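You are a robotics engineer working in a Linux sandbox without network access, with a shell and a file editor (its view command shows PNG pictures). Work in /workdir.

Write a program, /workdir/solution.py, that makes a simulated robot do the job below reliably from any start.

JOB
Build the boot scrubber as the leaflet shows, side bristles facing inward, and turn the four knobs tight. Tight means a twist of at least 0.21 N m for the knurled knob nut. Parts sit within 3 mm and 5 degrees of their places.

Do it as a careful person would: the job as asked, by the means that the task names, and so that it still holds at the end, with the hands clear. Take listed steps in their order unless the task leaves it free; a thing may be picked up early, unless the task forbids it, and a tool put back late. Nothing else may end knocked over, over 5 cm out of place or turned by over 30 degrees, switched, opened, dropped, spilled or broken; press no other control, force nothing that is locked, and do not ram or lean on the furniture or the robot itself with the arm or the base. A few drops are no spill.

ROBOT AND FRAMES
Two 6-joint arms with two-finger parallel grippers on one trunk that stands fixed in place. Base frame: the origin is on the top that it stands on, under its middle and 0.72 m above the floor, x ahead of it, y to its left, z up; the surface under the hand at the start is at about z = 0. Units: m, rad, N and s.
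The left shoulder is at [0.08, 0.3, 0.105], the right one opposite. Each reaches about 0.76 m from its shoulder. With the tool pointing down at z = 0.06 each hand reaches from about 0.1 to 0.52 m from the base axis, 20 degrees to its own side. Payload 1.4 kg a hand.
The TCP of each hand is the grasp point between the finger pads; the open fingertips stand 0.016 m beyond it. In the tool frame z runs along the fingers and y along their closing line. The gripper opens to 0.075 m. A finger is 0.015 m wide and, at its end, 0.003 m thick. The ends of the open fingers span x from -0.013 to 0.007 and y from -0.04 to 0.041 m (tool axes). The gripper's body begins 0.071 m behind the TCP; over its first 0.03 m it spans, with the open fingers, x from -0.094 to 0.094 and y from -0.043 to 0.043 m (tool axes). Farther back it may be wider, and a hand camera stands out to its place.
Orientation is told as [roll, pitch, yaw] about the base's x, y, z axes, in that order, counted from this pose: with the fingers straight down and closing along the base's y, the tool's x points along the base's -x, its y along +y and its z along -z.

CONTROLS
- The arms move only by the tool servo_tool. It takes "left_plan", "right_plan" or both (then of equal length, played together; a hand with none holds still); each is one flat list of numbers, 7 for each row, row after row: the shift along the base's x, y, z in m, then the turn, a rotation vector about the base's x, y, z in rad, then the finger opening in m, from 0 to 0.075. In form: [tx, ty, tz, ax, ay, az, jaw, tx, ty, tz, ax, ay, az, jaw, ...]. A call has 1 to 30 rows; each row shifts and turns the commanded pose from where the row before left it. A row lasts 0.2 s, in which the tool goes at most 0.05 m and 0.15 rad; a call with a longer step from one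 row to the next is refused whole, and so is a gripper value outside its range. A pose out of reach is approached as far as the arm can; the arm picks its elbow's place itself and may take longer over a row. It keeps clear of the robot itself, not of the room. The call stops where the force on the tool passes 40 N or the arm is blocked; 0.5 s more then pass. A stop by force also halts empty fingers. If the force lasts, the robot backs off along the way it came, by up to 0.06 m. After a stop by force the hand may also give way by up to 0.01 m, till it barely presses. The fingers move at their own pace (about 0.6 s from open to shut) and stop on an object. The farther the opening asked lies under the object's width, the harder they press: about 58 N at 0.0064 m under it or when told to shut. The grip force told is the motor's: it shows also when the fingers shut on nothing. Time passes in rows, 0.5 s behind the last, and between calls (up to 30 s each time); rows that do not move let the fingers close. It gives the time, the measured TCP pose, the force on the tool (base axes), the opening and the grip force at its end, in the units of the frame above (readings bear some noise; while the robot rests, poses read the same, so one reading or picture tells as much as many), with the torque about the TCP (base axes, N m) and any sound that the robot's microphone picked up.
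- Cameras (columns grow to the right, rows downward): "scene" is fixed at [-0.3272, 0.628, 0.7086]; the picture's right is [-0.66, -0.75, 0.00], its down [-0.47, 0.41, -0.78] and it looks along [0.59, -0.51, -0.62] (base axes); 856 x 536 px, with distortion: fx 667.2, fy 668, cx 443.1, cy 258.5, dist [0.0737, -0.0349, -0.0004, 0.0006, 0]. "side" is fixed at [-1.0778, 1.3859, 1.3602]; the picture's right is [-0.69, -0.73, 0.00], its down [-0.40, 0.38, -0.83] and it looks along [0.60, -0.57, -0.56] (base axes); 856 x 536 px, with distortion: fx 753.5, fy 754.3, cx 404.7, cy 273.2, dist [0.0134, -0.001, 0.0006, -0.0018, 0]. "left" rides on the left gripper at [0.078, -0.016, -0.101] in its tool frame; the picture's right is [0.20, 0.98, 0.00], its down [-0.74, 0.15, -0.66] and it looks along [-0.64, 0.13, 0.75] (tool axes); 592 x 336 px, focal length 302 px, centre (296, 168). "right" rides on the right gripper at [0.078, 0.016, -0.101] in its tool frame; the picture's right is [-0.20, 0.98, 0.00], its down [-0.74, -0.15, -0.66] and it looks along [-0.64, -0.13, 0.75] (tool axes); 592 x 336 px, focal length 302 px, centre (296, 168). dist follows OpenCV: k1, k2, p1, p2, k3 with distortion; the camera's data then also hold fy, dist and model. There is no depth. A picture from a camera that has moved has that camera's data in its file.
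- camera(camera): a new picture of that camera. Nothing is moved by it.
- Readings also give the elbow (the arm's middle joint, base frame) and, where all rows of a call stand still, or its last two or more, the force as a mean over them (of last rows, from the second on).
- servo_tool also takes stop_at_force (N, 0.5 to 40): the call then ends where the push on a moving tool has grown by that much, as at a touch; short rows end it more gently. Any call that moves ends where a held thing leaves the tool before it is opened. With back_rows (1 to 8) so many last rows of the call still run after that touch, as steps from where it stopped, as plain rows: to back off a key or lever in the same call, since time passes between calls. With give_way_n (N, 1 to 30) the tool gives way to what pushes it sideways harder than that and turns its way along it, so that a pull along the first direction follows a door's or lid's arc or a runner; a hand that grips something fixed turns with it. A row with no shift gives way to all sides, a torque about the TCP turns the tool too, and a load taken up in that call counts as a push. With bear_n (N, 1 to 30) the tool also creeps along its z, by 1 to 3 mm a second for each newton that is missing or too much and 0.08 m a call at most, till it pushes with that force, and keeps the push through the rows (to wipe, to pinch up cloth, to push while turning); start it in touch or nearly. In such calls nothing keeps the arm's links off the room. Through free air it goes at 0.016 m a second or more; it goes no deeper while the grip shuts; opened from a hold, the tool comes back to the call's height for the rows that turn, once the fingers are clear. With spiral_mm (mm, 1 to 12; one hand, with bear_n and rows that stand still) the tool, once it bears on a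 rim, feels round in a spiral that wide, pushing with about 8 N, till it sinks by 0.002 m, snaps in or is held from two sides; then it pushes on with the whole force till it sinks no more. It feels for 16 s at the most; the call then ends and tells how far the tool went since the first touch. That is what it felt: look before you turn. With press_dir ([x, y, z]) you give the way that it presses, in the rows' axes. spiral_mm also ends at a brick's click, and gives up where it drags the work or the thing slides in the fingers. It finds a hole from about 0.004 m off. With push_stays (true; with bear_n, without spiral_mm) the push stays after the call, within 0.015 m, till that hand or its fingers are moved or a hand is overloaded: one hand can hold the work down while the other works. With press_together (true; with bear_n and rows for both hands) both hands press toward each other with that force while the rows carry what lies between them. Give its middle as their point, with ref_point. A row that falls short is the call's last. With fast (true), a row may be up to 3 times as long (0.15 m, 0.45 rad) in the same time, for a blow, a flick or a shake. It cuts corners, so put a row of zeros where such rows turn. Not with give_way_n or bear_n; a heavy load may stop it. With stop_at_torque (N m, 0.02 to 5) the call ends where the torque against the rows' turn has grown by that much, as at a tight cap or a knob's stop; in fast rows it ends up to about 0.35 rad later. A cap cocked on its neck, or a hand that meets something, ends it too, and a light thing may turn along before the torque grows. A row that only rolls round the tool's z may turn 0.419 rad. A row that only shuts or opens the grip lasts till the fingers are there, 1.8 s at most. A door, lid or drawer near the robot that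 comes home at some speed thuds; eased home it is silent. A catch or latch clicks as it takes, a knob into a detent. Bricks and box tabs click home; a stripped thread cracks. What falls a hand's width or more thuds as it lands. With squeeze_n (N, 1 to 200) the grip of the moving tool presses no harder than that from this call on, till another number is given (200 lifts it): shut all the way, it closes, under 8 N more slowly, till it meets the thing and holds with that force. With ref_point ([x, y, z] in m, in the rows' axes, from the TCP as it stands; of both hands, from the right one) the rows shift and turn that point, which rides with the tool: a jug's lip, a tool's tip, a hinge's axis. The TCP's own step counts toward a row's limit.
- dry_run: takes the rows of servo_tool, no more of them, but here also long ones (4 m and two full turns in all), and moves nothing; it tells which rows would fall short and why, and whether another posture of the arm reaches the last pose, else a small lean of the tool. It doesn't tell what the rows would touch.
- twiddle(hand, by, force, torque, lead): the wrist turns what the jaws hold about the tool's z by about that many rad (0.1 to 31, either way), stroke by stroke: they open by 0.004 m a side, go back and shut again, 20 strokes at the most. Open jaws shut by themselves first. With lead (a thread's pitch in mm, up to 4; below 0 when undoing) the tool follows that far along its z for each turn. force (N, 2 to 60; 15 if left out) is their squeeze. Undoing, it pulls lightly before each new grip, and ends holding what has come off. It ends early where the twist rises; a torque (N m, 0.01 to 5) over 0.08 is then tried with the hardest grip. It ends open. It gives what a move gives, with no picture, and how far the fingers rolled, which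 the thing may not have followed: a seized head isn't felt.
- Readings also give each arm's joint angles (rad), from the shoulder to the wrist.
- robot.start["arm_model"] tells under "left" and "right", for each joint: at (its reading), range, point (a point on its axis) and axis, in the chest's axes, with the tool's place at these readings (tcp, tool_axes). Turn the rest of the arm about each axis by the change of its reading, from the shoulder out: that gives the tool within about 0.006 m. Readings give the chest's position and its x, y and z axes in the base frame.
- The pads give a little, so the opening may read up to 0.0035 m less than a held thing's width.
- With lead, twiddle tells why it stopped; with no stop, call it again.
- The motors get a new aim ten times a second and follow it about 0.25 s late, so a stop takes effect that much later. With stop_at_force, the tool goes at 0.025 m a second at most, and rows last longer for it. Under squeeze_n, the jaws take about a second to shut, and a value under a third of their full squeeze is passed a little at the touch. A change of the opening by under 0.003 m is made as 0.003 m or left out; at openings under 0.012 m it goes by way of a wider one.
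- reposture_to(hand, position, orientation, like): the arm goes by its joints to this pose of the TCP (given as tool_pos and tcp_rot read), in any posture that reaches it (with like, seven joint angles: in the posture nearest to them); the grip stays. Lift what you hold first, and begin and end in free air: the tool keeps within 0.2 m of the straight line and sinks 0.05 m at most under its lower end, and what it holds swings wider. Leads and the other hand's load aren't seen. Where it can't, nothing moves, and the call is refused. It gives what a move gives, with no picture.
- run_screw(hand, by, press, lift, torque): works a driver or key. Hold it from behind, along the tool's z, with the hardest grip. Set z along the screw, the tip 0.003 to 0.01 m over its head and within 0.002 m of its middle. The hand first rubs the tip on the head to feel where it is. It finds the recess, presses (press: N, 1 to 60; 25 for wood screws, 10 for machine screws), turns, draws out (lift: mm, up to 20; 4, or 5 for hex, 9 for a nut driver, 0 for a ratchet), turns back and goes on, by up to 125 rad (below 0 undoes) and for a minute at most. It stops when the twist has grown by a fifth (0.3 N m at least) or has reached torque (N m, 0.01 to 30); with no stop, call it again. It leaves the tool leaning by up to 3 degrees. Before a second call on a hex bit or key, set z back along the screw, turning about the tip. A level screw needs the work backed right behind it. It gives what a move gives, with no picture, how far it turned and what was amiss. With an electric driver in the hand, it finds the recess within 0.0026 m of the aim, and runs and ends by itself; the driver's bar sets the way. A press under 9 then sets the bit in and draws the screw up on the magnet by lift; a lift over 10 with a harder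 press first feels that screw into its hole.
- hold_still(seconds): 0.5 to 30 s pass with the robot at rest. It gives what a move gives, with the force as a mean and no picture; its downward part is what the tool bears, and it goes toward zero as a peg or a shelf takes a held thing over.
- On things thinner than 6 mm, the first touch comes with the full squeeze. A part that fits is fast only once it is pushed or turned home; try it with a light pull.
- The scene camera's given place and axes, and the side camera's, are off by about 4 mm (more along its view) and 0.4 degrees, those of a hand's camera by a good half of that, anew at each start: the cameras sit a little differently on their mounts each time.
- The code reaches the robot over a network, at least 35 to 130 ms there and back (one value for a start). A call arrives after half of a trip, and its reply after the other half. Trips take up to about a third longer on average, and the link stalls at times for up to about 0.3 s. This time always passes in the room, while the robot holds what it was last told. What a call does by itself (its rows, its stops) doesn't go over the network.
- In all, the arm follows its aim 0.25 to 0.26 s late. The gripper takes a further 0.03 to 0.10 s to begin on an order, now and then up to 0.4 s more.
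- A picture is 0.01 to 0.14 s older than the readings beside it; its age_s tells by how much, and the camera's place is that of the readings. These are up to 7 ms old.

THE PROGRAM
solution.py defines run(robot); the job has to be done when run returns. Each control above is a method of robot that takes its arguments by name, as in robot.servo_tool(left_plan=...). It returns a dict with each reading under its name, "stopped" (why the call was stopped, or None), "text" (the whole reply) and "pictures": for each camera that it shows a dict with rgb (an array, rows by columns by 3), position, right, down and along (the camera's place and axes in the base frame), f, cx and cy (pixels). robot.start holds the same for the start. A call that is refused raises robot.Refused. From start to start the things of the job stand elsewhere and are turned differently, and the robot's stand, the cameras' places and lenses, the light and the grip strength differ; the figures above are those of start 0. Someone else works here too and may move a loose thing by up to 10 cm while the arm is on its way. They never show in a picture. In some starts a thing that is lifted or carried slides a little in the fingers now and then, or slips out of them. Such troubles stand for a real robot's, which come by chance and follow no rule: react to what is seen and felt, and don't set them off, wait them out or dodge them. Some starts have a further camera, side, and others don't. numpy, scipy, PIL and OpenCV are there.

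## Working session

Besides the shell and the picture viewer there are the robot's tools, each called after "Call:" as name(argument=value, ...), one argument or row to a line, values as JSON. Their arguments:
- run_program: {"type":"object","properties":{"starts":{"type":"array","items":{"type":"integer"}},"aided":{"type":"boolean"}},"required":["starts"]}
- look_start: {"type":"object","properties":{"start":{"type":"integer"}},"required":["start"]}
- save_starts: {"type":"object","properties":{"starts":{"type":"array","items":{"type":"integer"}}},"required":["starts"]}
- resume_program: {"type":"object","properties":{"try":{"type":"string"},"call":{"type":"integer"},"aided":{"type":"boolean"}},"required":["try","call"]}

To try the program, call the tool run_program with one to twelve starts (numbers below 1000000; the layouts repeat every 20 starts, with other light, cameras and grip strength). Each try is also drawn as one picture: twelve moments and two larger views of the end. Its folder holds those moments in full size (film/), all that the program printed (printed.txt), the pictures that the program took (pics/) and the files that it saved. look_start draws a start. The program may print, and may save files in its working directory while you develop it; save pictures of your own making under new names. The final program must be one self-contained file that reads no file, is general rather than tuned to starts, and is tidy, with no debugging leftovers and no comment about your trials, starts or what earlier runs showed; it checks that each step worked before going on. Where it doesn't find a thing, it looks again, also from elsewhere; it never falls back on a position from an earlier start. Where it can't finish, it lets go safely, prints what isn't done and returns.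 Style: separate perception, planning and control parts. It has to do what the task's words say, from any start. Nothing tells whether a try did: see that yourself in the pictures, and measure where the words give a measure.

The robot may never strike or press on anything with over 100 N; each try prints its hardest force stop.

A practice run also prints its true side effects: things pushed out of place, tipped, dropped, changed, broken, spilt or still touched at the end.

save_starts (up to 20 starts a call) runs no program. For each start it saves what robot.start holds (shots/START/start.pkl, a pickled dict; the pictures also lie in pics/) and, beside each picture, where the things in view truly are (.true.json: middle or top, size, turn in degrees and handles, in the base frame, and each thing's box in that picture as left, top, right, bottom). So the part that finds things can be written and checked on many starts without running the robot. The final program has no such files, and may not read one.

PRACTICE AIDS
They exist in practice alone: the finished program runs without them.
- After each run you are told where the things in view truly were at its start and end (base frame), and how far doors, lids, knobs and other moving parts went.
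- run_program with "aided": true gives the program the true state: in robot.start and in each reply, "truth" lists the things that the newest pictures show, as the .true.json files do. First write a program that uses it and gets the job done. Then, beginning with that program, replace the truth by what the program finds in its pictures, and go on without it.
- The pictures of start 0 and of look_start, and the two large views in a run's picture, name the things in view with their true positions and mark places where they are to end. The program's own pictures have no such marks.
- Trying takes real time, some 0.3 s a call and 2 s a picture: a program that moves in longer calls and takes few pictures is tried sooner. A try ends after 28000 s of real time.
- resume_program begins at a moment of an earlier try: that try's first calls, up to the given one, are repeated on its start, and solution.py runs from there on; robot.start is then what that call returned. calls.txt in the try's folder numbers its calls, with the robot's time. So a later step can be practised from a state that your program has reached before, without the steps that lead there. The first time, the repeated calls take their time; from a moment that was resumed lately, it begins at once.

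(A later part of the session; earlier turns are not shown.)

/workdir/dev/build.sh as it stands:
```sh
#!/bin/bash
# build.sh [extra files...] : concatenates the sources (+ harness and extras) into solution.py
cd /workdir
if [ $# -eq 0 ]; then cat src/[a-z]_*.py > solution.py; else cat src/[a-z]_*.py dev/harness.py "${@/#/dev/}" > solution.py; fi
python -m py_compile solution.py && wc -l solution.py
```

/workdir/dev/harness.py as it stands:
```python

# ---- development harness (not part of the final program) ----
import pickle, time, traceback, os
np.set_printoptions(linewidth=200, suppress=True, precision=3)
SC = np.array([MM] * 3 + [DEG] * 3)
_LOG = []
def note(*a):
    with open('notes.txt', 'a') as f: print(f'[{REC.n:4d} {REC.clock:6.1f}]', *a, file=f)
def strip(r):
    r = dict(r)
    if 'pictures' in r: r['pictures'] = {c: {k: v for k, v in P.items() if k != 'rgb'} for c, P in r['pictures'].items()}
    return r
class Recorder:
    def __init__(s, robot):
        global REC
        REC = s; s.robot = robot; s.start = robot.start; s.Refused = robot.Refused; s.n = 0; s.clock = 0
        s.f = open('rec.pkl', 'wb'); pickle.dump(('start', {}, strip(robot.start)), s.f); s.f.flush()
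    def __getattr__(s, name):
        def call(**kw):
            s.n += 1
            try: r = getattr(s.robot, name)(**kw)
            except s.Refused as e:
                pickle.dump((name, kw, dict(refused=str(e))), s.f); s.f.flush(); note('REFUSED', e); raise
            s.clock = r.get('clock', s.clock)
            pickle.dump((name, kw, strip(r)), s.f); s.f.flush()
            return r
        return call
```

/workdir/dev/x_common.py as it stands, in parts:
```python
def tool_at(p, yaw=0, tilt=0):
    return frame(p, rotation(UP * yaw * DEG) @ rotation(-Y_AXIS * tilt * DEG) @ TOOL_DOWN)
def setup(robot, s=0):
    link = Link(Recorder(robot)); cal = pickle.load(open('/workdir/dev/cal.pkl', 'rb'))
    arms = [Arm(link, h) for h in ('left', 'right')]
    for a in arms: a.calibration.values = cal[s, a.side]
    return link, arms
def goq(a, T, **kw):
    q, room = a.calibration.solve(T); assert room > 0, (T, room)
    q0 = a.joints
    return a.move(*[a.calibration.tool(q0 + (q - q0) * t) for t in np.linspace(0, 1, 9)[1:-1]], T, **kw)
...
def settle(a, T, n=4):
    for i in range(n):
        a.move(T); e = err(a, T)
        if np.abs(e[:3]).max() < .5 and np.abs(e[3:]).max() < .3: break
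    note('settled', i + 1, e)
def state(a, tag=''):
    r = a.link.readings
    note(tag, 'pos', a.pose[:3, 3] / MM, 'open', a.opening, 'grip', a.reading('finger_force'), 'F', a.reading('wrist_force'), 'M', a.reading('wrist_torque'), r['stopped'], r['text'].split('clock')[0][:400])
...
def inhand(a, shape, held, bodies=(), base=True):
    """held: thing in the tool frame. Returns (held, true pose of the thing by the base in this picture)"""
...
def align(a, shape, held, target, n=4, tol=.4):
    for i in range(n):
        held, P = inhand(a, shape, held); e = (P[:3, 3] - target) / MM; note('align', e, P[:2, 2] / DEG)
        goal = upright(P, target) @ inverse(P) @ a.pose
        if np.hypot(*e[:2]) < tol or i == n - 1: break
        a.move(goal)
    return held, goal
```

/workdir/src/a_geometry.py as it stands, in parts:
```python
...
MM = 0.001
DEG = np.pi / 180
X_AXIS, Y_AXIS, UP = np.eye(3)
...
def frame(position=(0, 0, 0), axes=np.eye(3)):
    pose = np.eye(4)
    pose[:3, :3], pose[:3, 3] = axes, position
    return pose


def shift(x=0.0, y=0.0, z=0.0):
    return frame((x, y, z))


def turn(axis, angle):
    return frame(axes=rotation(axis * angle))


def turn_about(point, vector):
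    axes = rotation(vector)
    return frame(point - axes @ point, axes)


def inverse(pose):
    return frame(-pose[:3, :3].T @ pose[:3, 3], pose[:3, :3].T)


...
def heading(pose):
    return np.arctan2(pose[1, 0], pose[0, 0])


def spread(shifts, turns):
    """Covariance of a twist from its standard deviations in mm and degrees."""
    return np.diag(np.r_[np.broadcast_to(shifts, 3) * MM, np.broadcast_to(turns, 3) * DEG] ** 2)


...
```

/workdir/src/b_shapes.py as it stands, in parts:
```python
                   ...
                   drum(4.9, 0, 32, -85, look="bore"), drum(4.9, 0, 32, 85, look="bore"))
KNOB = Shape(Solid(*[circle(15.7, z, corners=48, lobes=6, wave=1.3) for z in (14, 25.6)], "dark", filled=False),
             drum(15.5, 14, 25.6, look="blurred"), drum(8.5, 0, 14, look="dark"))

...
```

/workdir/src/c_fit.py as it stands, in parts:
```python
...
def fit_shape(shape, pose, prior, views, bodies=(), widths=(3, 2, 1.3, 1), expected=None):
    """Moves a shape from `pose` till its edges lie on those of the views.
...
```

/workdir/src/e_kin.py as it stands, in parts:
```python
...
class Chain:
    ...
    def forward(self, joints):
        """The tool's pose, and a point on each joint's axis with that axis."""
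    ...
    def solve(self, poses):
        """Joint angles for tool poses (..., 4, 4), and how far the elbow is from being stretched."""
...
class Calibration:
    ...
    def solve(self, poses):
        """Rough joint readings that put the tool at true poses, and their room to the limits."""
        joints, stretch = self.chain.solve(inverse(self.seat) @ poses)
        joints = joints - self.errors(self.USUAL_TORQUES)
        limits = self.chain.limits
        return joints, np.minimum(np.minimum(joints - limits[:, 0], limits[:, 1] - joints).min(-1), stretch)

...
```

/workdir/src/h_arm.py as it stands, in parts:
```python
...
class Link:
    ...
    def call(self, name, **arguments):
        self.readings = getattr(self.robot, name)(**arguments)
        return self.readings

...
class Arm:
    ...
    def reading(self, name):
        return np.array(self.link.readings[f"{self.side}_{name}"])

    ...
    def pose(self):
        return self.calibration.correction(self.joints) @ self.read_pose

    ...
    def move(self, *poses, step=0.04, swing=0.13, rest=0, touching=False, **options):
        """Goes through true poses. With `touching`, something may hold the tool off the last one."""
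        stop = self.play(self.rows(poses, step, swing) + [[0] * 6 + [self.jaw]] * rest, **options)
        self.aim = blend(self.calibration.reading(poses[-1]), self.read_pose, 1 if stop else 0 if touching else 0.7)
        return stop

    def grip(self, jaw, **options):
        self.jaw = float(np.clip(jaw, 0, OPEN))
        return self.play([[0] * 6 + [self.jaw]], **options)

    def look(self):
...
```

View /workdir/v/a.png

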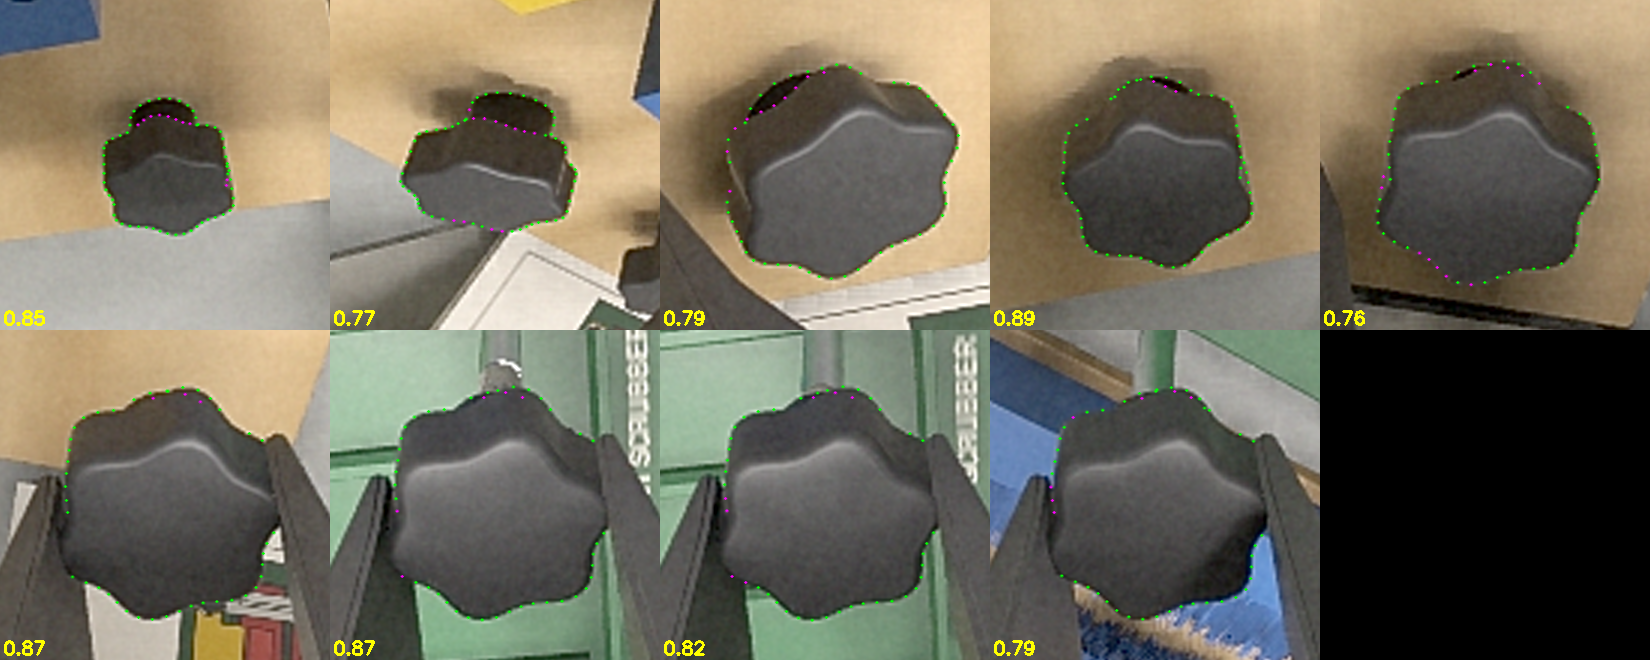

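```bash
cd /workdir; sed -i 's/circle(15.7, z, corners=48, lobes=6, wave=1.3) for z in (14, 25.6)/circle(15.8, z, corners=48, lobes=6, wave=1.4) for z in (13.7, 25.5)/; s/drum(15.5, 14, 25.6, look="blurred"), drum(8.5, 0, 14, look="dark")/drum(15.5, 13.7, 25.5, look="blurred"), drum(9, 0, 13.7, look="dark")/' src/b_shapes.py
cat >> dev/x_common.py <<'E'
def knobfit(a, P, prior=spread((2, 2, 2), (1, 1, 20)), tag=''):
    v = a.look()
    f = max((fit_shape(KNOB, P @ turn(UP, k * DEG), prior, [v], widths=(5, 3, 2, 1.3, 1)) for k in (0, 20, -20)), key=lambda f: f.amount)
    note('knob', tag, round(f.support, 2), round(f.amount), f.pose[:3, 3] / MM, 'yaw', round(heading(f.pose) / DEG % 60, 1), 'tilt', f.pose[:2, 2] / DEG); return f.pose
def truth(link):
    return [(t['centre'], t['yaw'], t['tilt']) for t in link.readings.get('truth', []) if 'knob' in t['name']]
def jt(a):
    tool, pts, axes = a.calibration.chain.forward(a.joints)
    F, M = a.reading('wrist_force'), a.reading('wrist_torque')
    return ((M + np.cross(tool[:3, 3] - pts, F)) * axes).sum(1)
def swing(a, T, centre, angle, dz=0, **kw):
    poses = [shift(z=dz * t) @ turn_about(centre, UP * angle * t) @ T for t in np.linspace(0, 1, int(abs(angle) / .15) + 2)[1:]]
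    a.move(*poses, **kw); return poses[-1]
E
cat > dev/x3.py <<'E'
def run(robot):
    link, (L, R) = setup(robot)
    a = R
    goq(L, tool_at([0.3, 0.36, 0.2], 0, 25))
    for y, stud, tilt, yaw0, span in ((-0.132, np.array([0.24, -0.042, 0.1284]), 0, 150, 190), (-0.202, np.array([0.41, -0.042, 0.1284]), 35, 90, 108)):
        a.grip(0.055); goq(a, tool_at([0.36, -0.22, 0.2], 0, 25))
        P = shift(0.445, y, 0.009); G = tool_at([0, 0, 0.02], 24, tilt) @ shift(z=-0.007)
        goq(a, shift(z=0.05) @ P @ G); P = knobfit(a, P); C = frame(P[:3, 3])
        a.move(C @ G, step=0.015); settle(a, C @ G, 2); P = knobfit(a, P); held = inverse(a.pose) @ P
        a.grip(0, squeeze_n=25); state(a, 'shut')
        a.move(shift(z=0.06) @ a.pose, step=0.02); P = knobfit(a, a.pose @ held); held = inverse(a.pose) @ P
        T = frame(stud + [0, 0, 0.004]) @ turn(UP, (yaw0 - 24) * DEG + heading(P)) @ inverse(held)
        note(a.calibration.solve(T), a.calibration.solve(turn_about(stud, -UP * span * DEG) @ T))
        goq(a, turn_about(stud, -UP * span * DEG / 2) @ shift(0.0, -0.05, 0.0) @ T); goq(a, T)
        held, T = align(a, KNOB, held, stud + [0, 0, 0.003], tol=.6)
        centre = (T @ held)[:3, 3]; T0 = T
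        def rep(tag):
            K = a.pose @ held; note(tag, 'knob', (K[:3, 3] - centre) / MM - [0, 0, -3], 'tilt', K[:2, 2] / DEG, 'jt', jt(a), 'F', a.reading('wrist_force'), 'M', a.reading('wrist_torque'), a.opening, link.readings['stopped'] or '', [l for l in link.readings['text'].split('\n') if not l.startswith(('left', 'right', 'clock', 'chest', 'head pan'))] or '')
        T = shift(z=-0.010) @ T
        a.move(T, step=0.004, touching=True); rep('press'); inhand(a, KNOB, held); note(truth(link))
        for k in range(4):
            T = swing(a, T, centre, -span * DEG / 4, touching=True); rep('turn')
        inhand(a, KNOB, held)
        a.move(shift(z=0.013) @ T, step=0.004, touching=True); rep('pull')
        T = shift(z=0.004) @ T; a.move(T, step=0.004, touching=True); rep('back')
        for k in range(4):
            a.grip(0.044); rep('open')
            T = swing(a, T, centre, span * DEG); rep('return')
            K = knobfit(a, frame(centre - [0, 0, 0.006]))
            if np.linalg.norm(K[:2, 3] - centre[:2]) > 0.005: break
            a.grip(0, squeeze_n=15); rep('shut')
            if a.opening < 0.02: break
            T = swing(a, T, centre, -span * DEG, dz=-0.0005, touching=True); rep('stroke'); note(truth(link))
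        a.grip(0.044)
        if tilt == 0:
            T = swing(a, T, centre, span * DEG / 2)
            for k in range(4):
                link.call('twiddle', hand='right', by=25, force=15, lead=1.25); rep('twiddle'); K = knobfit(a, shift(*centre[:2], a.pose[2, 3] - 0.027)); note(truth(link))
            a.aim = a.read_pose; a.grip(0.055); a.move(shift(0, -0.03, 0) @ a.pose @ turn(Y_AXIS, 0)); a.move(tool_at([0.24, -0.1, 0.18], 50, 20))
    a.grip(0.055); a.move(a.pose @ shift(z=-0.03))
E
dev/build.sh x_common.py x3.py
```

```text
760 solution.py
```

Call:
run_program(
  starts=[0],
  aided=true,
)

```text
start 0: the program ran to its end; ended at 471 s after 109 calls; force stops 0; side effects: none; picture: runs/009_start0/film.png
truly, at the start (base frame, m): scrubber base middle [0.325, 0.058, 0.064], turned -90.0 degrees; red sole brush middle [0.28, 0.233, 0.029], turned -90.0 degrees; red sole brush middle [0.28, 0.301, 0.029], turned -90.0 degrees; red sole brush middle [0.28, 0.369, 0.029], turned -90.0 degrees; scraper bar middle [0.28, 0.434, 0.023], turned 0.0 degrees; scraper bar middle [0.28, 0.49, 0.023], turned 0.0 degrees; spacer sleeve middle [0.509, 0.372, 0.009], turned 93.0 degrees; spacer sleeve middle [0.507, 0.333, 0.009], turned -98.0 degrees; spacer sleeve middle [0.416, 0.376, 0.021], turned 26.0 degrees; spacer sleeve middle [0.457, 0.503, 0.021], turned -119.0 degrees; blue side brush middle [0.28, -0.124, 0.025], turned -90.0 degrees; blue side brush middle [0.28, -0.204, 0.025], turned 90.0 degrees; yellow side brush middle [0.28, -0.284, 0.025], turned -90.0 degrees; yellow side brush middle [0.28, -0.364, 0.025], turned 90.0 degrees; knurled knob nut middle [0.445, -0.132, 0.022], turned -90.0 degrees; knurled knob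 nut middle [0.445, -0.202, 0.022], turned -90.0 degrees
truly, at the end (base frame, m): scrubber base middle [0.325, 0.058, 0.064], turned -90.0 degrees; red sole brush middle [0.28, 0.233, 0.029], turned -90.0 degrees; red sole brush middle [0.28, 0.301, 0.029], turned -90.0 degrees; red sole brush middle [0.28, 0.369, 0.029], turned -90.0 degrees; scraper bar middle [0.28, 0.434, 0.023], turned 0.0 degrees; scraper bar middle [0.28, 0.49, 0.023], turned 0.0 degrees; spacer sleeve middle [0.509, 0.372, 0.009], turned 93.0 degrees; spacer sleeve middle [0.507, 0.333, 0.009], turned -98.0 degrees; spacer sleeve middle [0.416, 0.376, 0.021], turned 26.0 degrees; spacer sleeve middle [0.457, 0.503, 0.021], turned -119.0 degrees; blue side brush middle [0.28, -0.124, 0.025], turned -90.0 degrees; blue side brush middle [0.28, -0.204, 0.025], turned 90.0 degrees; yellow side brush middle [0.28, -0.284, 0.025], turned -90.0 degrees; yellow side brush middle [0.28, -0.364, 0.025], turned 90.0 degrees; knurled knob nut middle [0.24, -0.042, 0.135], turned 72.0 degrees; knurled knob nut middle [0.41, -0.042, 0.136], turned 159.0 degrees
```

```bash
cd /workdir; cut -c1-420 runs/009_start0/notes.txt
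```

```text
[   5    6.6] knob  0.99 46 [ 444.741 -131.946   10.473] yaw 0.3 tilt [-0.009 -0.007]
[   8    9.8] settled 2 [-1.059 -0.961  2.772 -0.387  0.01  -0.078]
[   9    9.8] knob  0.81 46 [ 446.165 -133.125    9.75 ] yaw 0.4 tilt [ 0.002 -0.268]
[  10   11.8] shut pos [ 446.031 -131.13    37.254] open 0.0315 grip 22.6 F [6.2 3.4 4. ] M [-0.13  0.04  0.  ] None 
[  12   13.4] knob  0.88 39 [ 449.046 -128.334   61.379] yaw 1.8 tilt [-0.396 -1.696]
[  12   13.4] (array([ 1.142,  0.139,  1.524,  1.409,  1.577, -1.541]), np.float64(0.12681220687833772)) (array([0.846, 0.151, 1.515, 1.428, 1.558, 1.479]), np.float64(0.10750753090838061))
[  15   19.8] inhand 0.87 39 [-0.193 -0.404  0.706 -0.02   0.071  0.025]
[  15   19.8]    base 0.95 437 shift at thing [ 0.841 -0.43   0.355]
[  15   19.8] align [-0.018 -1.697  1.517] [0.046 0.796]
[  17   20.7] inhand 0.87 39 [-0.091  0.19  -0.26   0.126 -0.28   0.031]
[  17   20.7]    base 0.95 433 shift at thing [ 0.781 -0.182  0.161]
[  17   20.7] align [-0.154 -0.098  0.06 ] [0.256 0.103]
[  18   22.4] press knob [ 0.216 -0.093 -3.132] tilt [ 0.04  -0.272] jt [-0.028 -0.828 -1.131 -0.154  0.128 -0.015] F [0.8 1.5 4.1] M [-0.26  0.2  -0.07] 0.0315  
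[  19   22.4] inhand 0.87 39 [ 0.164  0.251  0.356  0.221 -0.491  0.014]
[  19   22.4]    base 0.94 432 shift at thing [ 0.676 -0.129  0.282]
[  19   22.4] [([0.239, -0.042, 0.138], 38.0, 0), ([0.445, -0.202, 0.022], -90.0, 0)]
[  20   24.6] turn knob [ 0.964 -0.75  -3.512] tilt [-0.693 -0.176] jt [ 0.09   0.168  1.481  1.305 -0.173  0.167] F [-3.2 -4.6 -1.5] M [0.01 0.   0.03] 0.0318  
[  21   26.8] turn knob [ 0.563 -0.503 -3.662] tilt [-0.926 -0.267] jt [ 0.048 -0.339  0.09   0.489  0.048 -0.087] F [-0.6 -1.1  1.4] M [-0.14  0.05  0.08] 0.0318  
[  22   28.9] turn knob [ 0.836 -0.275 -3.432] tilt [-0.695  0.139] jt [-0.013 -0.957 -1.733 -0.768 -0.029  0.013] F [2.7 3.4 4.5] M [-0.2   0.04  0.11] 0.0315  
[  23   31.1] turn knob [ 0.337 -0.322 -4.136] tilt [-0.28  0.42] jt [-0.014 -0.538 -0.379  0.032  0.038 -0.048] F [-0.1 -0.4  1.6] M [-0.02 -0.09  0.03] 0.0315  
[  24   31.1] inhand 0.86 38 [ 0.159  0.068  0.688 -0.078  0.157  0.071]
[  24   31.1]    base 0.89 476 shift at thing [ 0.701 -0.089 -0.21 ]
[  25   32.8] pull knob [-0.528 -1.577 -3.119] tilt [0.731 1.519] jt [ 0.338  1.889  2.182  0.085  0.096 -0.021] F [-2.5 -1.3 -8.7] M [ 0.5  -0.27 -0.1 ] 0.0318  
[  26   34.1] back knob [ 0.286 -0.543 -3.226] tilt [0.331 1.18 ] jt [-0.061 -0.957 -1.982 -0.996 -0.247  0.194] F [2.8 3.8 4.5] M [-0.12  0.08  0.02] 0.0318  
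[  27   35.1] open knob [-0.72  -0.483 -3.382] tilt [0.174 0.583] jt [-0.221 -0.098 -0.323 -0.201  0.118  0.019] F [1.1 0.3 0.6] M [-0.05 -0.01  0.02] 0.0437  
[  28   41.3] return knob [ 0.641  0.106 -2.847] tilt [-0.146 -0.311] jt [-0.228 -0.101 -0.538 -0.415  0.14  -0.01 ] F [1.4 1.3 0.7] M [-0.01  0.02 -0.07] 0.0437  
[  29   41.3] knob  0.91 53 [239.189 -42.325 125.117] yaw 59.3 tilt [ 0.24 -0.08]
[  30   43.0] shut knob [ 0.201 -0.076 -3.325] tilt [-0.022 -0.117] jt [-0.154 -0.101  0.138  0.164  0.067  0.02 ] F [ 0. -1.  0.] M [ 0.05 -0.02  0.02] 0.0318  
[  31   49.1] stroke knob [ 0.158 -0.146 -3.916] tilt [-0.217  0.517] jt [ 0.008 -0.553 -0.778 -0.236 -0.158  0.04 ] F [0.7 1.  2.3] M [-0.03  0.07  0.02] 0.0318  
[  31   49.1] [([0.239, -0.042, 0.137], 20.0, 0), ([0.445, -0.202, 0.022], -90.0, 0)]
[  32   49.9] open knob [-0.261  0.077 -3.816] tilt [0.071 0.446] jt [-0.389  0.082 -0.125 -0.172  0.186  0.01 ] F [ 1.4 -0.2 -0.1] M [0.   0.02 0.02] 0.0441  
[  33   56.1] return knob [ 0.276  0.731 -3.605] tilt [ 0.204 -0.168] jt [ 0.023 -0.069 -0.474 -0.421  0.057 -0.073] F [0.8 1.4 0.4] M [ 0.02 -0.03  0.  ] 0.0441  
[  34   56.1] knob  0.95 51 [239.535 -42.642 124.464] yaw 49.7 tilt [-0.01  -0.068]
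[  35   57.7] shut knob [-0.41  -0.025 -3.675] tilt [ 0.165 -0.02 ] jt [-0.189  0.178  0.154  0.102  0.036 -0.01 ] F [ 0.6 -0.2 -0.2] M [-0.08  0.1   0.01] 0.0315  
[  36   63.9] stroke knob [ 0.763 -0.495 -4.276] tilt [-0.064  0.62 ] jt [-0.125 -0.384 -0.648 -0.307 -0.001 -0.034] F [1.2 0.6 1.5] M [0.01 0.01 0.09] 0.0315  
[  36   63.9] [([0.239, -0.042, 0.136], -170.0, 0), ([0.445, -0.202, 0.022], -90.0, 0)]
[  37   64.9] open knob [-0.859 -0.795 -3.924] tilt [-0.05   0.253] jt [ 0.126  0.054 -0.227 -0.232 -0.063  0.01 ] F [0.4 1.1 0.1] M [-0.03  0.01  0.04] 0.0444  
[  38   71.1] return knob [ 0.032 -0.431 -4.064] tilt [-0.073  0.037] jt [-0.226  0.006  0.179  0.149  0.036  0.092] F [ 0.1 -0.8 -0.2] M [ 0.03  0.02 -0.06] 0.0444  
[  39   71.1] knob  0.93 53 [239.515 -42.231 123.955] yaw 39.8 tilt [ 0.013 -0.247]
[  40   72.9] shut knob [-0.131 -0.137 -3.671] tilt [-0.03   0.013] jt [ 0.052 -0.304 -0.407 -0.146  0.021 -0.045] F [0.2 0.5 1.1] M [0.01 0.02 0.02] 0.0315  
[  41   79.0] stroke knob [ 0.681 -0.575 -4.394] tilt [-0.525  0.312] jt [ 0.039 -0.537 -1.194 -0.576 -0.176  0.066] F [1.7 2.4 2.8] M [-0.11  0.1   0.07] 0.0315  
[  41   79.0] [([0.239, -0.042, 0.136], 1.0, 0), ([0.445, -0.202, 0.022], -90.0, 0)]
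[  42   80.0] open knob [ 0.15  -0.222 -4.462] tilt [-0.427  0.247] jt [ 0.002 -0.434 -0.576 -0.197 -0.033  0.006] F [0.5 0.6 1.6] M [-0.03 -0.03  0.03] 0.0437  
[  43   86.3] return knob [ 0.234 -1.02  -4.618] tilt [0.086 0.147] jt [ 0.105 -0.131 -0.589 -0.465 -0.011 -0.013] F [0.5 1.8 0.7] M [ 0.01 -0.01 -0.07] 0.0437  
[  44   86.3] knob  0.92 53 [240.136 -42.719 123.466] yaw 31.0 tilt [ 0.103 -0.187]
[  45   87.9] shut knob [ 0.229 -0.389 -4.702] tilt [-0.068  0.041] jt [-0.002  0.021  0.023  0.024  0.009 -0.068] F [ 0.2 -0.1  0. ] M [-0.01  0.03  0.07] 0.0318  
[  46   94.1] stroke knob [ 0.733 -0.638 -4.749] tilt [-0.208  0.722] jt [-0.192 -0.117 -1.887 -1.486 -0.151  0.251] F [4.6 5.5 2.4] M [-0.17  0.18  0.07] 0.0322  
[  46   94.1] [([0.239, -0.042, 0.135], 172.0, 0), ([0.445, -0.202, 0.022], -90.0, 0)]
[  49  167.0] twiddle knob [  2.133  -2.037 -18.189] tilt [0.798 1.485] jt [ 0.196 -0.002  0.158  0.19  -0.091 -0.034] F [-0.8 -0.1  0.1] M [-0.04  0.03  0.  ] 0.0749  ['fingers rolled: 1.798', 'strokes: 5']
[  50  167.0] knob  0.25 14 [238.559 -41.506 111.103] yaw 22.2 tilt [-0.009  0.107]
[  50  167.0] [([0.239, -0.042, 0.135], 72.0, 0), ([0.445, -0.202, 0.022], -90.0, 0)]
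[  51  241.2] twiddle knob [  2.635  -2.5   -25.38 ] tilt [1.049 1.152] jt [ 0.19  -0.252 -0.133  0.07  -0.138 -0.053] F [-0.6  0.   0.8] M [0.02 0.02 0.03] 0.0749  ['fingers rolled: 0.052', 'strokes: 3']
[  52  241.2] knob  0.23 13 [239.147 -43.031 104.18 ] yaw 1.5 tilt [ 0.209 -0.107]
[  52  241.2] [([0.239, -0.042, 0.135], 72.0, 0), ([0.445, -0.202, 0.022], -90.0, 0)]
[  53  316.1] twiddle knob [  3.853  -4.92  -32.3  ] tilt [1.369 1.122] jt [ 0.234 -0.023  0.153  0.152 -0.13  -0.011] F [-1.  0.  0.] M [ 0.01  0.   -0.03] 0.0749  ['fingers rolled: 0.052', 'strokes: 3']
[  54  316.1] knob  0.2 12 [239.198 -42.696  96.726] yaw 49.8 tilt [ 0.103 -0.175]
[  54  316.1] [([0.239, -0.042, 0.135], 72.0, 0), ([0.445, -0.202, 0.022], -90.0, 0)]
[  55  389.2] twiddle knob [  5.198  -7.174 -35.185] tilt [2.193 0.839] jt [ 0.16   0.096 -0.287 -0.33  -0.062  0.022] F [ 0.5  1.5 -0.2] M [-0.03 -0.02  0.02] 0.0749  ['fingers rolled: 0.052', 'strokes: 3']
[  56  389.2] knob  0.22 12 [239.577 -42.188  95.067] yaw 38.2 tilt [-0.082 -0.104]
[  56  389.2] [([0.239, -0.042, 0.135], 72.0, 0), ([0.445, -0.202, 0.022], -90.0, 0)]
[  63  401.5] knob  0.84 46 [ 446.272 -203.859   10.84 ] yaw 59.0 tilt [-0.295  0.093]
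[  66  404.7] settled 2 [-0.251  0.009 -3.078 -0.173  0.355  0.335]
[  67  404.7] knob  0.71 49 [ 446.172 -203.909   11.631] yaw 58.8 tilt [-1.031  0.093]
[  68  406.7] shut pos [ 442.376 -205.601   33.214] open 0.0318 grip 22.5 F [-2.8 -0.6 -0.9] M [-0.01  0.01 -0.02] None 
[  70  408.3] knob  0.75 42 [ 445.812 -205.721   66.863] yaw 59.6 tilt [-0.544  0.051]
[  70  408.3] (array([ 0.529,  0.402,  1.244,  1.131,  1.062, -1.014]), np.float64(0.4053642619100333)) (array([0.774, 0.395, 1.249, 1.131, 2.069, 0.956]), np.float64(0.4050686557489249))
[  73  412.5] inhand 0.75 41 [-0.113 -0.118  0.05   0.098 -0.132  0.011]
[  73  412.5]    base 0.88 377 shift at thing [-0.557  0.714 -0.045]
[  73  412.5] align [-1.522  1.574  4.012] [ 0.012 -0.215]
[  75  413.4] inhand 0.74 41 [-0.306 -0.13  -0.185  0.048 -0.185 -0.003]
[  75  413.4]    base 0.89 391 shift at thing [-0.832  1.32   0.04 ]
[  75  413.4] align [0.349 0.805 2.44 ] [-0.101 -0.36 ]
[  77  414.2] inhand 0.72 40 [ 0.389  0.271 -0.104 -0.067  0.058 -0.006]
[  77  414.2]    base 0.9 395 shift at thing [-0.63   0.882 -0.028]
[  77  414.2] align [ 0.279 -0.194 -0.645] [ 0.039 -0.218]
[  78  415.7] press knob [-1.093  0.527 -2.238] tilt [-0.169 -0.537] jt [-0.213 -1.632 -1.91  -0.771 -0.172  0.015] F [2.8 1.5 5. ] M [-0.12  0.26 -0.01] 0.0318  
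[  79  415.7] inhand 0.77 41 [ 0.258 -0.071 -0.242  0.243 -0.819 -0.009]
[  79  415.7]    base 0.89 400 shift at thing [0.07  0.372 0.166]
[  79  415.7] [([0.24, -0.042, 0.135], 72.0, 0), ([0.41, -0.042, 0.138], -24.0, 0)]
[  80  417.5] turn knob [-0.969  0.499 -2.628] tilt [-0.217 -0.354] jt [-0.245 -1.226 -1.227 -0.609  0.137 -0.228] F [ 0.9 -0.2  2.5] M [ 0.01 -0.26  0.06] 0.0318  
[  81  419.3] turn knob [-0.364  0.117 -2.734] tilt [-0.465 -0.289] jt [ 0.081 -0.664 -0.472 -0.164  0.106 -0.183] F [-0.4 -0.3  1.2] M [-0.07 -0.23  0.08] 0.0318  
[  82  421.1] turn knob [-0.421  0.019 -2.796] tilt [-0.542  0.043] jt [ 0.244 -0.82   0.053  0.43   0.122 -0.187] F [-2.7 -1.6  1.3] M [-0.08 -0.24  0.08] 0.0318  
[  83  422.8] turn knob [ 0.005 -0.645 -2.931] tilt [-0.568  0.112] jt [ 0.837 -1.24  -1.727 -0.799  0.099 -0.073] F [1.6 3.6 4.2] M [-0.39  0.05  0.03] 0.0318  
[  84  422.8] inhand 0.8 43 [ 0.41  -0.032 -0.254  0.089 -0.407  0.01 ]
[  84  422.8]    base 0.74 28 shift at thing [0.304 1.097 0.077]
[  85  424.4] pull knob [-1.002 -0.103 -2.21 ] tilt [0.582 0.526] jt [-0.325  2.295  2.849  1.309 -0.238 -0.088] F [-3.6 -3.9 -7. ] M [ 0.26 -0.2   0.05] 0.0318  
[  86  425.8] back knob [-0.844 -0.151 -2.517] tilt [0.216 0.234] jt [ 0.807 -0.558 -1.047 -0.512 -0.058 -0.032] F [1.1 3.3 2.6] M [-0.35  0.16 -0.03] 0.0318  
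[  87  426.8] open knob [-0.96  -0.001 -2.725] tilt [0.246 0.324] jt [-0.177  0.13   0.295  0.226  0.055 -0.036] F [-0.4 -0.8 -0.4] M [-0.01  0.   -0.01] 0.0437  
[  88  430.7] return knob [-0.545 -0.139 -2.661] tilt [-0.272 -0.431] jt [ 0.142  0.105  0.06  -0.018 -0.038 -0.015] F [-0.1  0.3 -0.3] M [ 0.01 -0.02  0.01] 0.0437  
[  89  430.7] knob  0.81 49 [409.972 -43.481 126.248] yaw 19.6 tilt [-0.199 -0.851]
[  90  432.6] shut knob [-0.674  0.288 -3.282] tilt [ 0.006 -0.301] jt [ 0.409  0.162  0.206  0.095 -0.062  0.007] F [-0.8  0.6 -0.5] M [-0.05 -0.06 -0.01] 0.0315  
[  91  436.6] stroke knob [-0.24   0.463 -3.748] tilt [ 0.13  -0.195] jt [ 0.154  0.493  0.857  0.578 -0.171 -0.099] F [-1.8 -1.1 -1.4] M [0.03 0.05 0.05] 0.0315  
[  91  436.6] [([0.24, -0.042, 0.135], 72.0, 0), ([0.41, -0.042, 0.137], 121.0, 0)]
[  92  437.5] open knob [ 0.12  0.44 -3.75] tilt [ 0.209 -0.323] jt [-0.141  0.671  0.725  0.332 -0.019 -0.049] F [-0.5 -0.8 -1.7] M [-0.01  0.01  0.  ] 0.0437  
[  93  441.5] return knob [ 0.72   0.751 -2.994] tilt [-0.544 -0.044] jt [ 0.262  0.19   0.05  -0.064 -0.094  0.022] F [ 0.   0.8 -0.4] M [ 0.01  0.01 -0.02] 0.0437  
[  94  441.5] knob  0.79 52 [409.788 -43.385 125.85 ] yaw 31.6 tilt [ 0.021 -0.592]
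[  95  443.2] shut knob [-0.647  0.21  -5.19 ] tilt [0.287 0.196] jt [ 0.637 -0.029  1.178  1.136 -0.183  0.176] F [-5.1 -1.9 -0.9] M [ 0.07 -0.14 -0.03] 0.0322  
[  96  447.1] stroke knob [-0.825  1.233 -5.865] tilt [ 0.363 -0.414] jt [-1.078 -0.445  1.476  1.757  0.331 -0.425] F [-4.2 -6.9  0.1] M [0.09 0.03 0.16] 0.0322  
[  96  447.1] [([0.24, -0.042, 0.135], 72.0, 0), ([0.41, -0.042, 0.137], 14.0, 0)]
[  97  448.1] open knob [-0.038  0.098 -5.329] tilt [ 0.108 -0.24 ] jt [-0.377  0.138  0.705  0.617  0.085 -0.125] F [-1.4 -2.3 -0.7] M [0.04 0.   0.04] 0.0441  
[  98  452.1] return knob [-0.371  0.134 -4.128] tilt [0.195 0.236] jt [ 0.698  0.233  0.924  0.791 -0.201  0.173] F [-3.5 -0.5 -1. ] M [ 0.   -0.03 -0.04] 0.0441  
[  99  452.1] knob  0.79 54 [410.004 -43.666 125.431] yaw 45.0 tilt [ 0.107 -0.62 ]
[ 100  453.9] shut knob [-0.891  0.108 -4.117] tilt [0.241 0.192] jt [ 0.147 -0.024  0.245  0.261 -0.011  0.032] F [-1.1 -0.4 -0.1] M [-0.03 -0.03  0.  ] 0.0315  
[ 101  457.9] stroke knob [-1.14   0.736 -5.116] tilt [ 0.217 -0.217] jt [-0.845 -0.455  1.311  1.527  0.284 -0.323] F [-4.2 -6.1 -0.1] M [ 0.13 -0.09  0.12] 0.0315  
[ 101  457.9] [([0.24, -0.042, 0.135], 72.0, 0), ([0.41, -0.042, 0.136], -93.0, 0)]
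[ 102  458.8] open knob [-0.824  0.305 -4.811] tilt [ 0.108 -0.178] jt [-0.257  0.098  0.169  0.108  0.026 -0.067] F [ 0.2 -0.8 -0.3] M [0.05 0.04 0.07] 0.0437  
[ 103  462.8] return knob [ 0.545 -0.133 -4.101] tilt [-0.194 -0.254] jt [-0.29  -0.626 -1.68  -1.307  0.07  -0.154] F [4.5 2.7 2.2] M [-0.08  0.   -0.07] 0.0437  
[ 104  462.8] knob  0.81 49 [410.164 -43.899 125.382] yaw 56.3 tilt [-0.202 -0.585]
[ 105  464.5] shut knob [-0.515 -0.262 -5.599] tilt [ 0.126 -0.013] jt [ 0.447 -0.465  0.075  0.244 -0.159  0.005] F [-2.2 -0.3  0.4] M [ 0.08 -0.19 -0.02] 0.0322  
[ 106  468.4] stroke knob [-0.601  0.477 -6.014] tilt [ 0.174 -0.349] jt [ 0.027 -0.164  0.397  0.446  0.01  -0.096] F [-1.8 -1.5 -0.1] M [ 0.05 -0.09  0.06] 0.0322  
[ 106  468.4] [([0.24, -0.042, 0.135], 72.0, 0), ([0.41, -0.042, 0.136], 159.0, 0)]
```

```bash
cd /workdir; ls; ls src dev runs; wc -l src/* dev/*.py; cat dev/build.sh
```

```text
__pycache__
dev
pics
runs
shots
solution.py
src
start0
v
dev:
G.pkl
base0.py
build.sh
cal.pkl
cal1.py
cal2.pkl
cal2.py
cal3.py
cal4.py
cal5.py
core.py
eng0.py
geo1.pkl
geo1.py
geo2.pkl
geo2.py
geo3.py
geo4.py
geo5.py
harness.py
kin0.py
rec.py
t1.py
t2.py
t3.py
t4.py
t5.py
t6.py
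vw.py
x1.py
x2.py
x3.py
x_common.py

runs:
002_start16
003_start16
004_start0
004_start1
004_start16
004_start2
005_start0
006_start0
007_start0
008_start0
009_start0

src:
a_geometry.py
b_shapes.py
c_fit.py
e_kin.py
h_arm.py
  190 src/a_geometry.py
   57 src/b_shapes.py
  139 src/c_fit.py
  148 src/e_kin.py
   98 src/h_arm.py
   67 dev/base0.py
   32 dev/cal1.py
   13 dev/cal2.py
   45 dev/cal3.py
   11 dev/cal4.py
   15 dev/cal5.py
   30 dev/core.py
   55 dev/eng0.py
   97 dev/geo1.py
   53 dev/geo2.py
   27 dev/geo3.py
   29 dev/geo4.py
   24 dev/geo5.py
   27 dev/harness.py
   47 dev/kin0.py
   31 dev/rec.py
   12 dev/t1.py
    6 dev/t2.py
   12 dev/t3.py
   18 dev/t4.py
    7 dev/t5.py
   11 dev/t6.py
   36 dev/vw.py
   39 dev/x1.py
   51 dev/x2.py
   40 dev/x3.py
   61 dev/x_common.py
 1528 total
#!/bin/bash
# build.sh [extra files...] : concatenates the sources (+ harness and extras) into solution.py
cd /workdir
if [ $# -eq 0 ]; then cat src/[a-z]_*.py > solution.py; else cat src/[a-z]_*.py dev/harness.py "${@/#/dev/}" > solution.py; fi
python -m py_compile solution.py && wc -l solution.py
```

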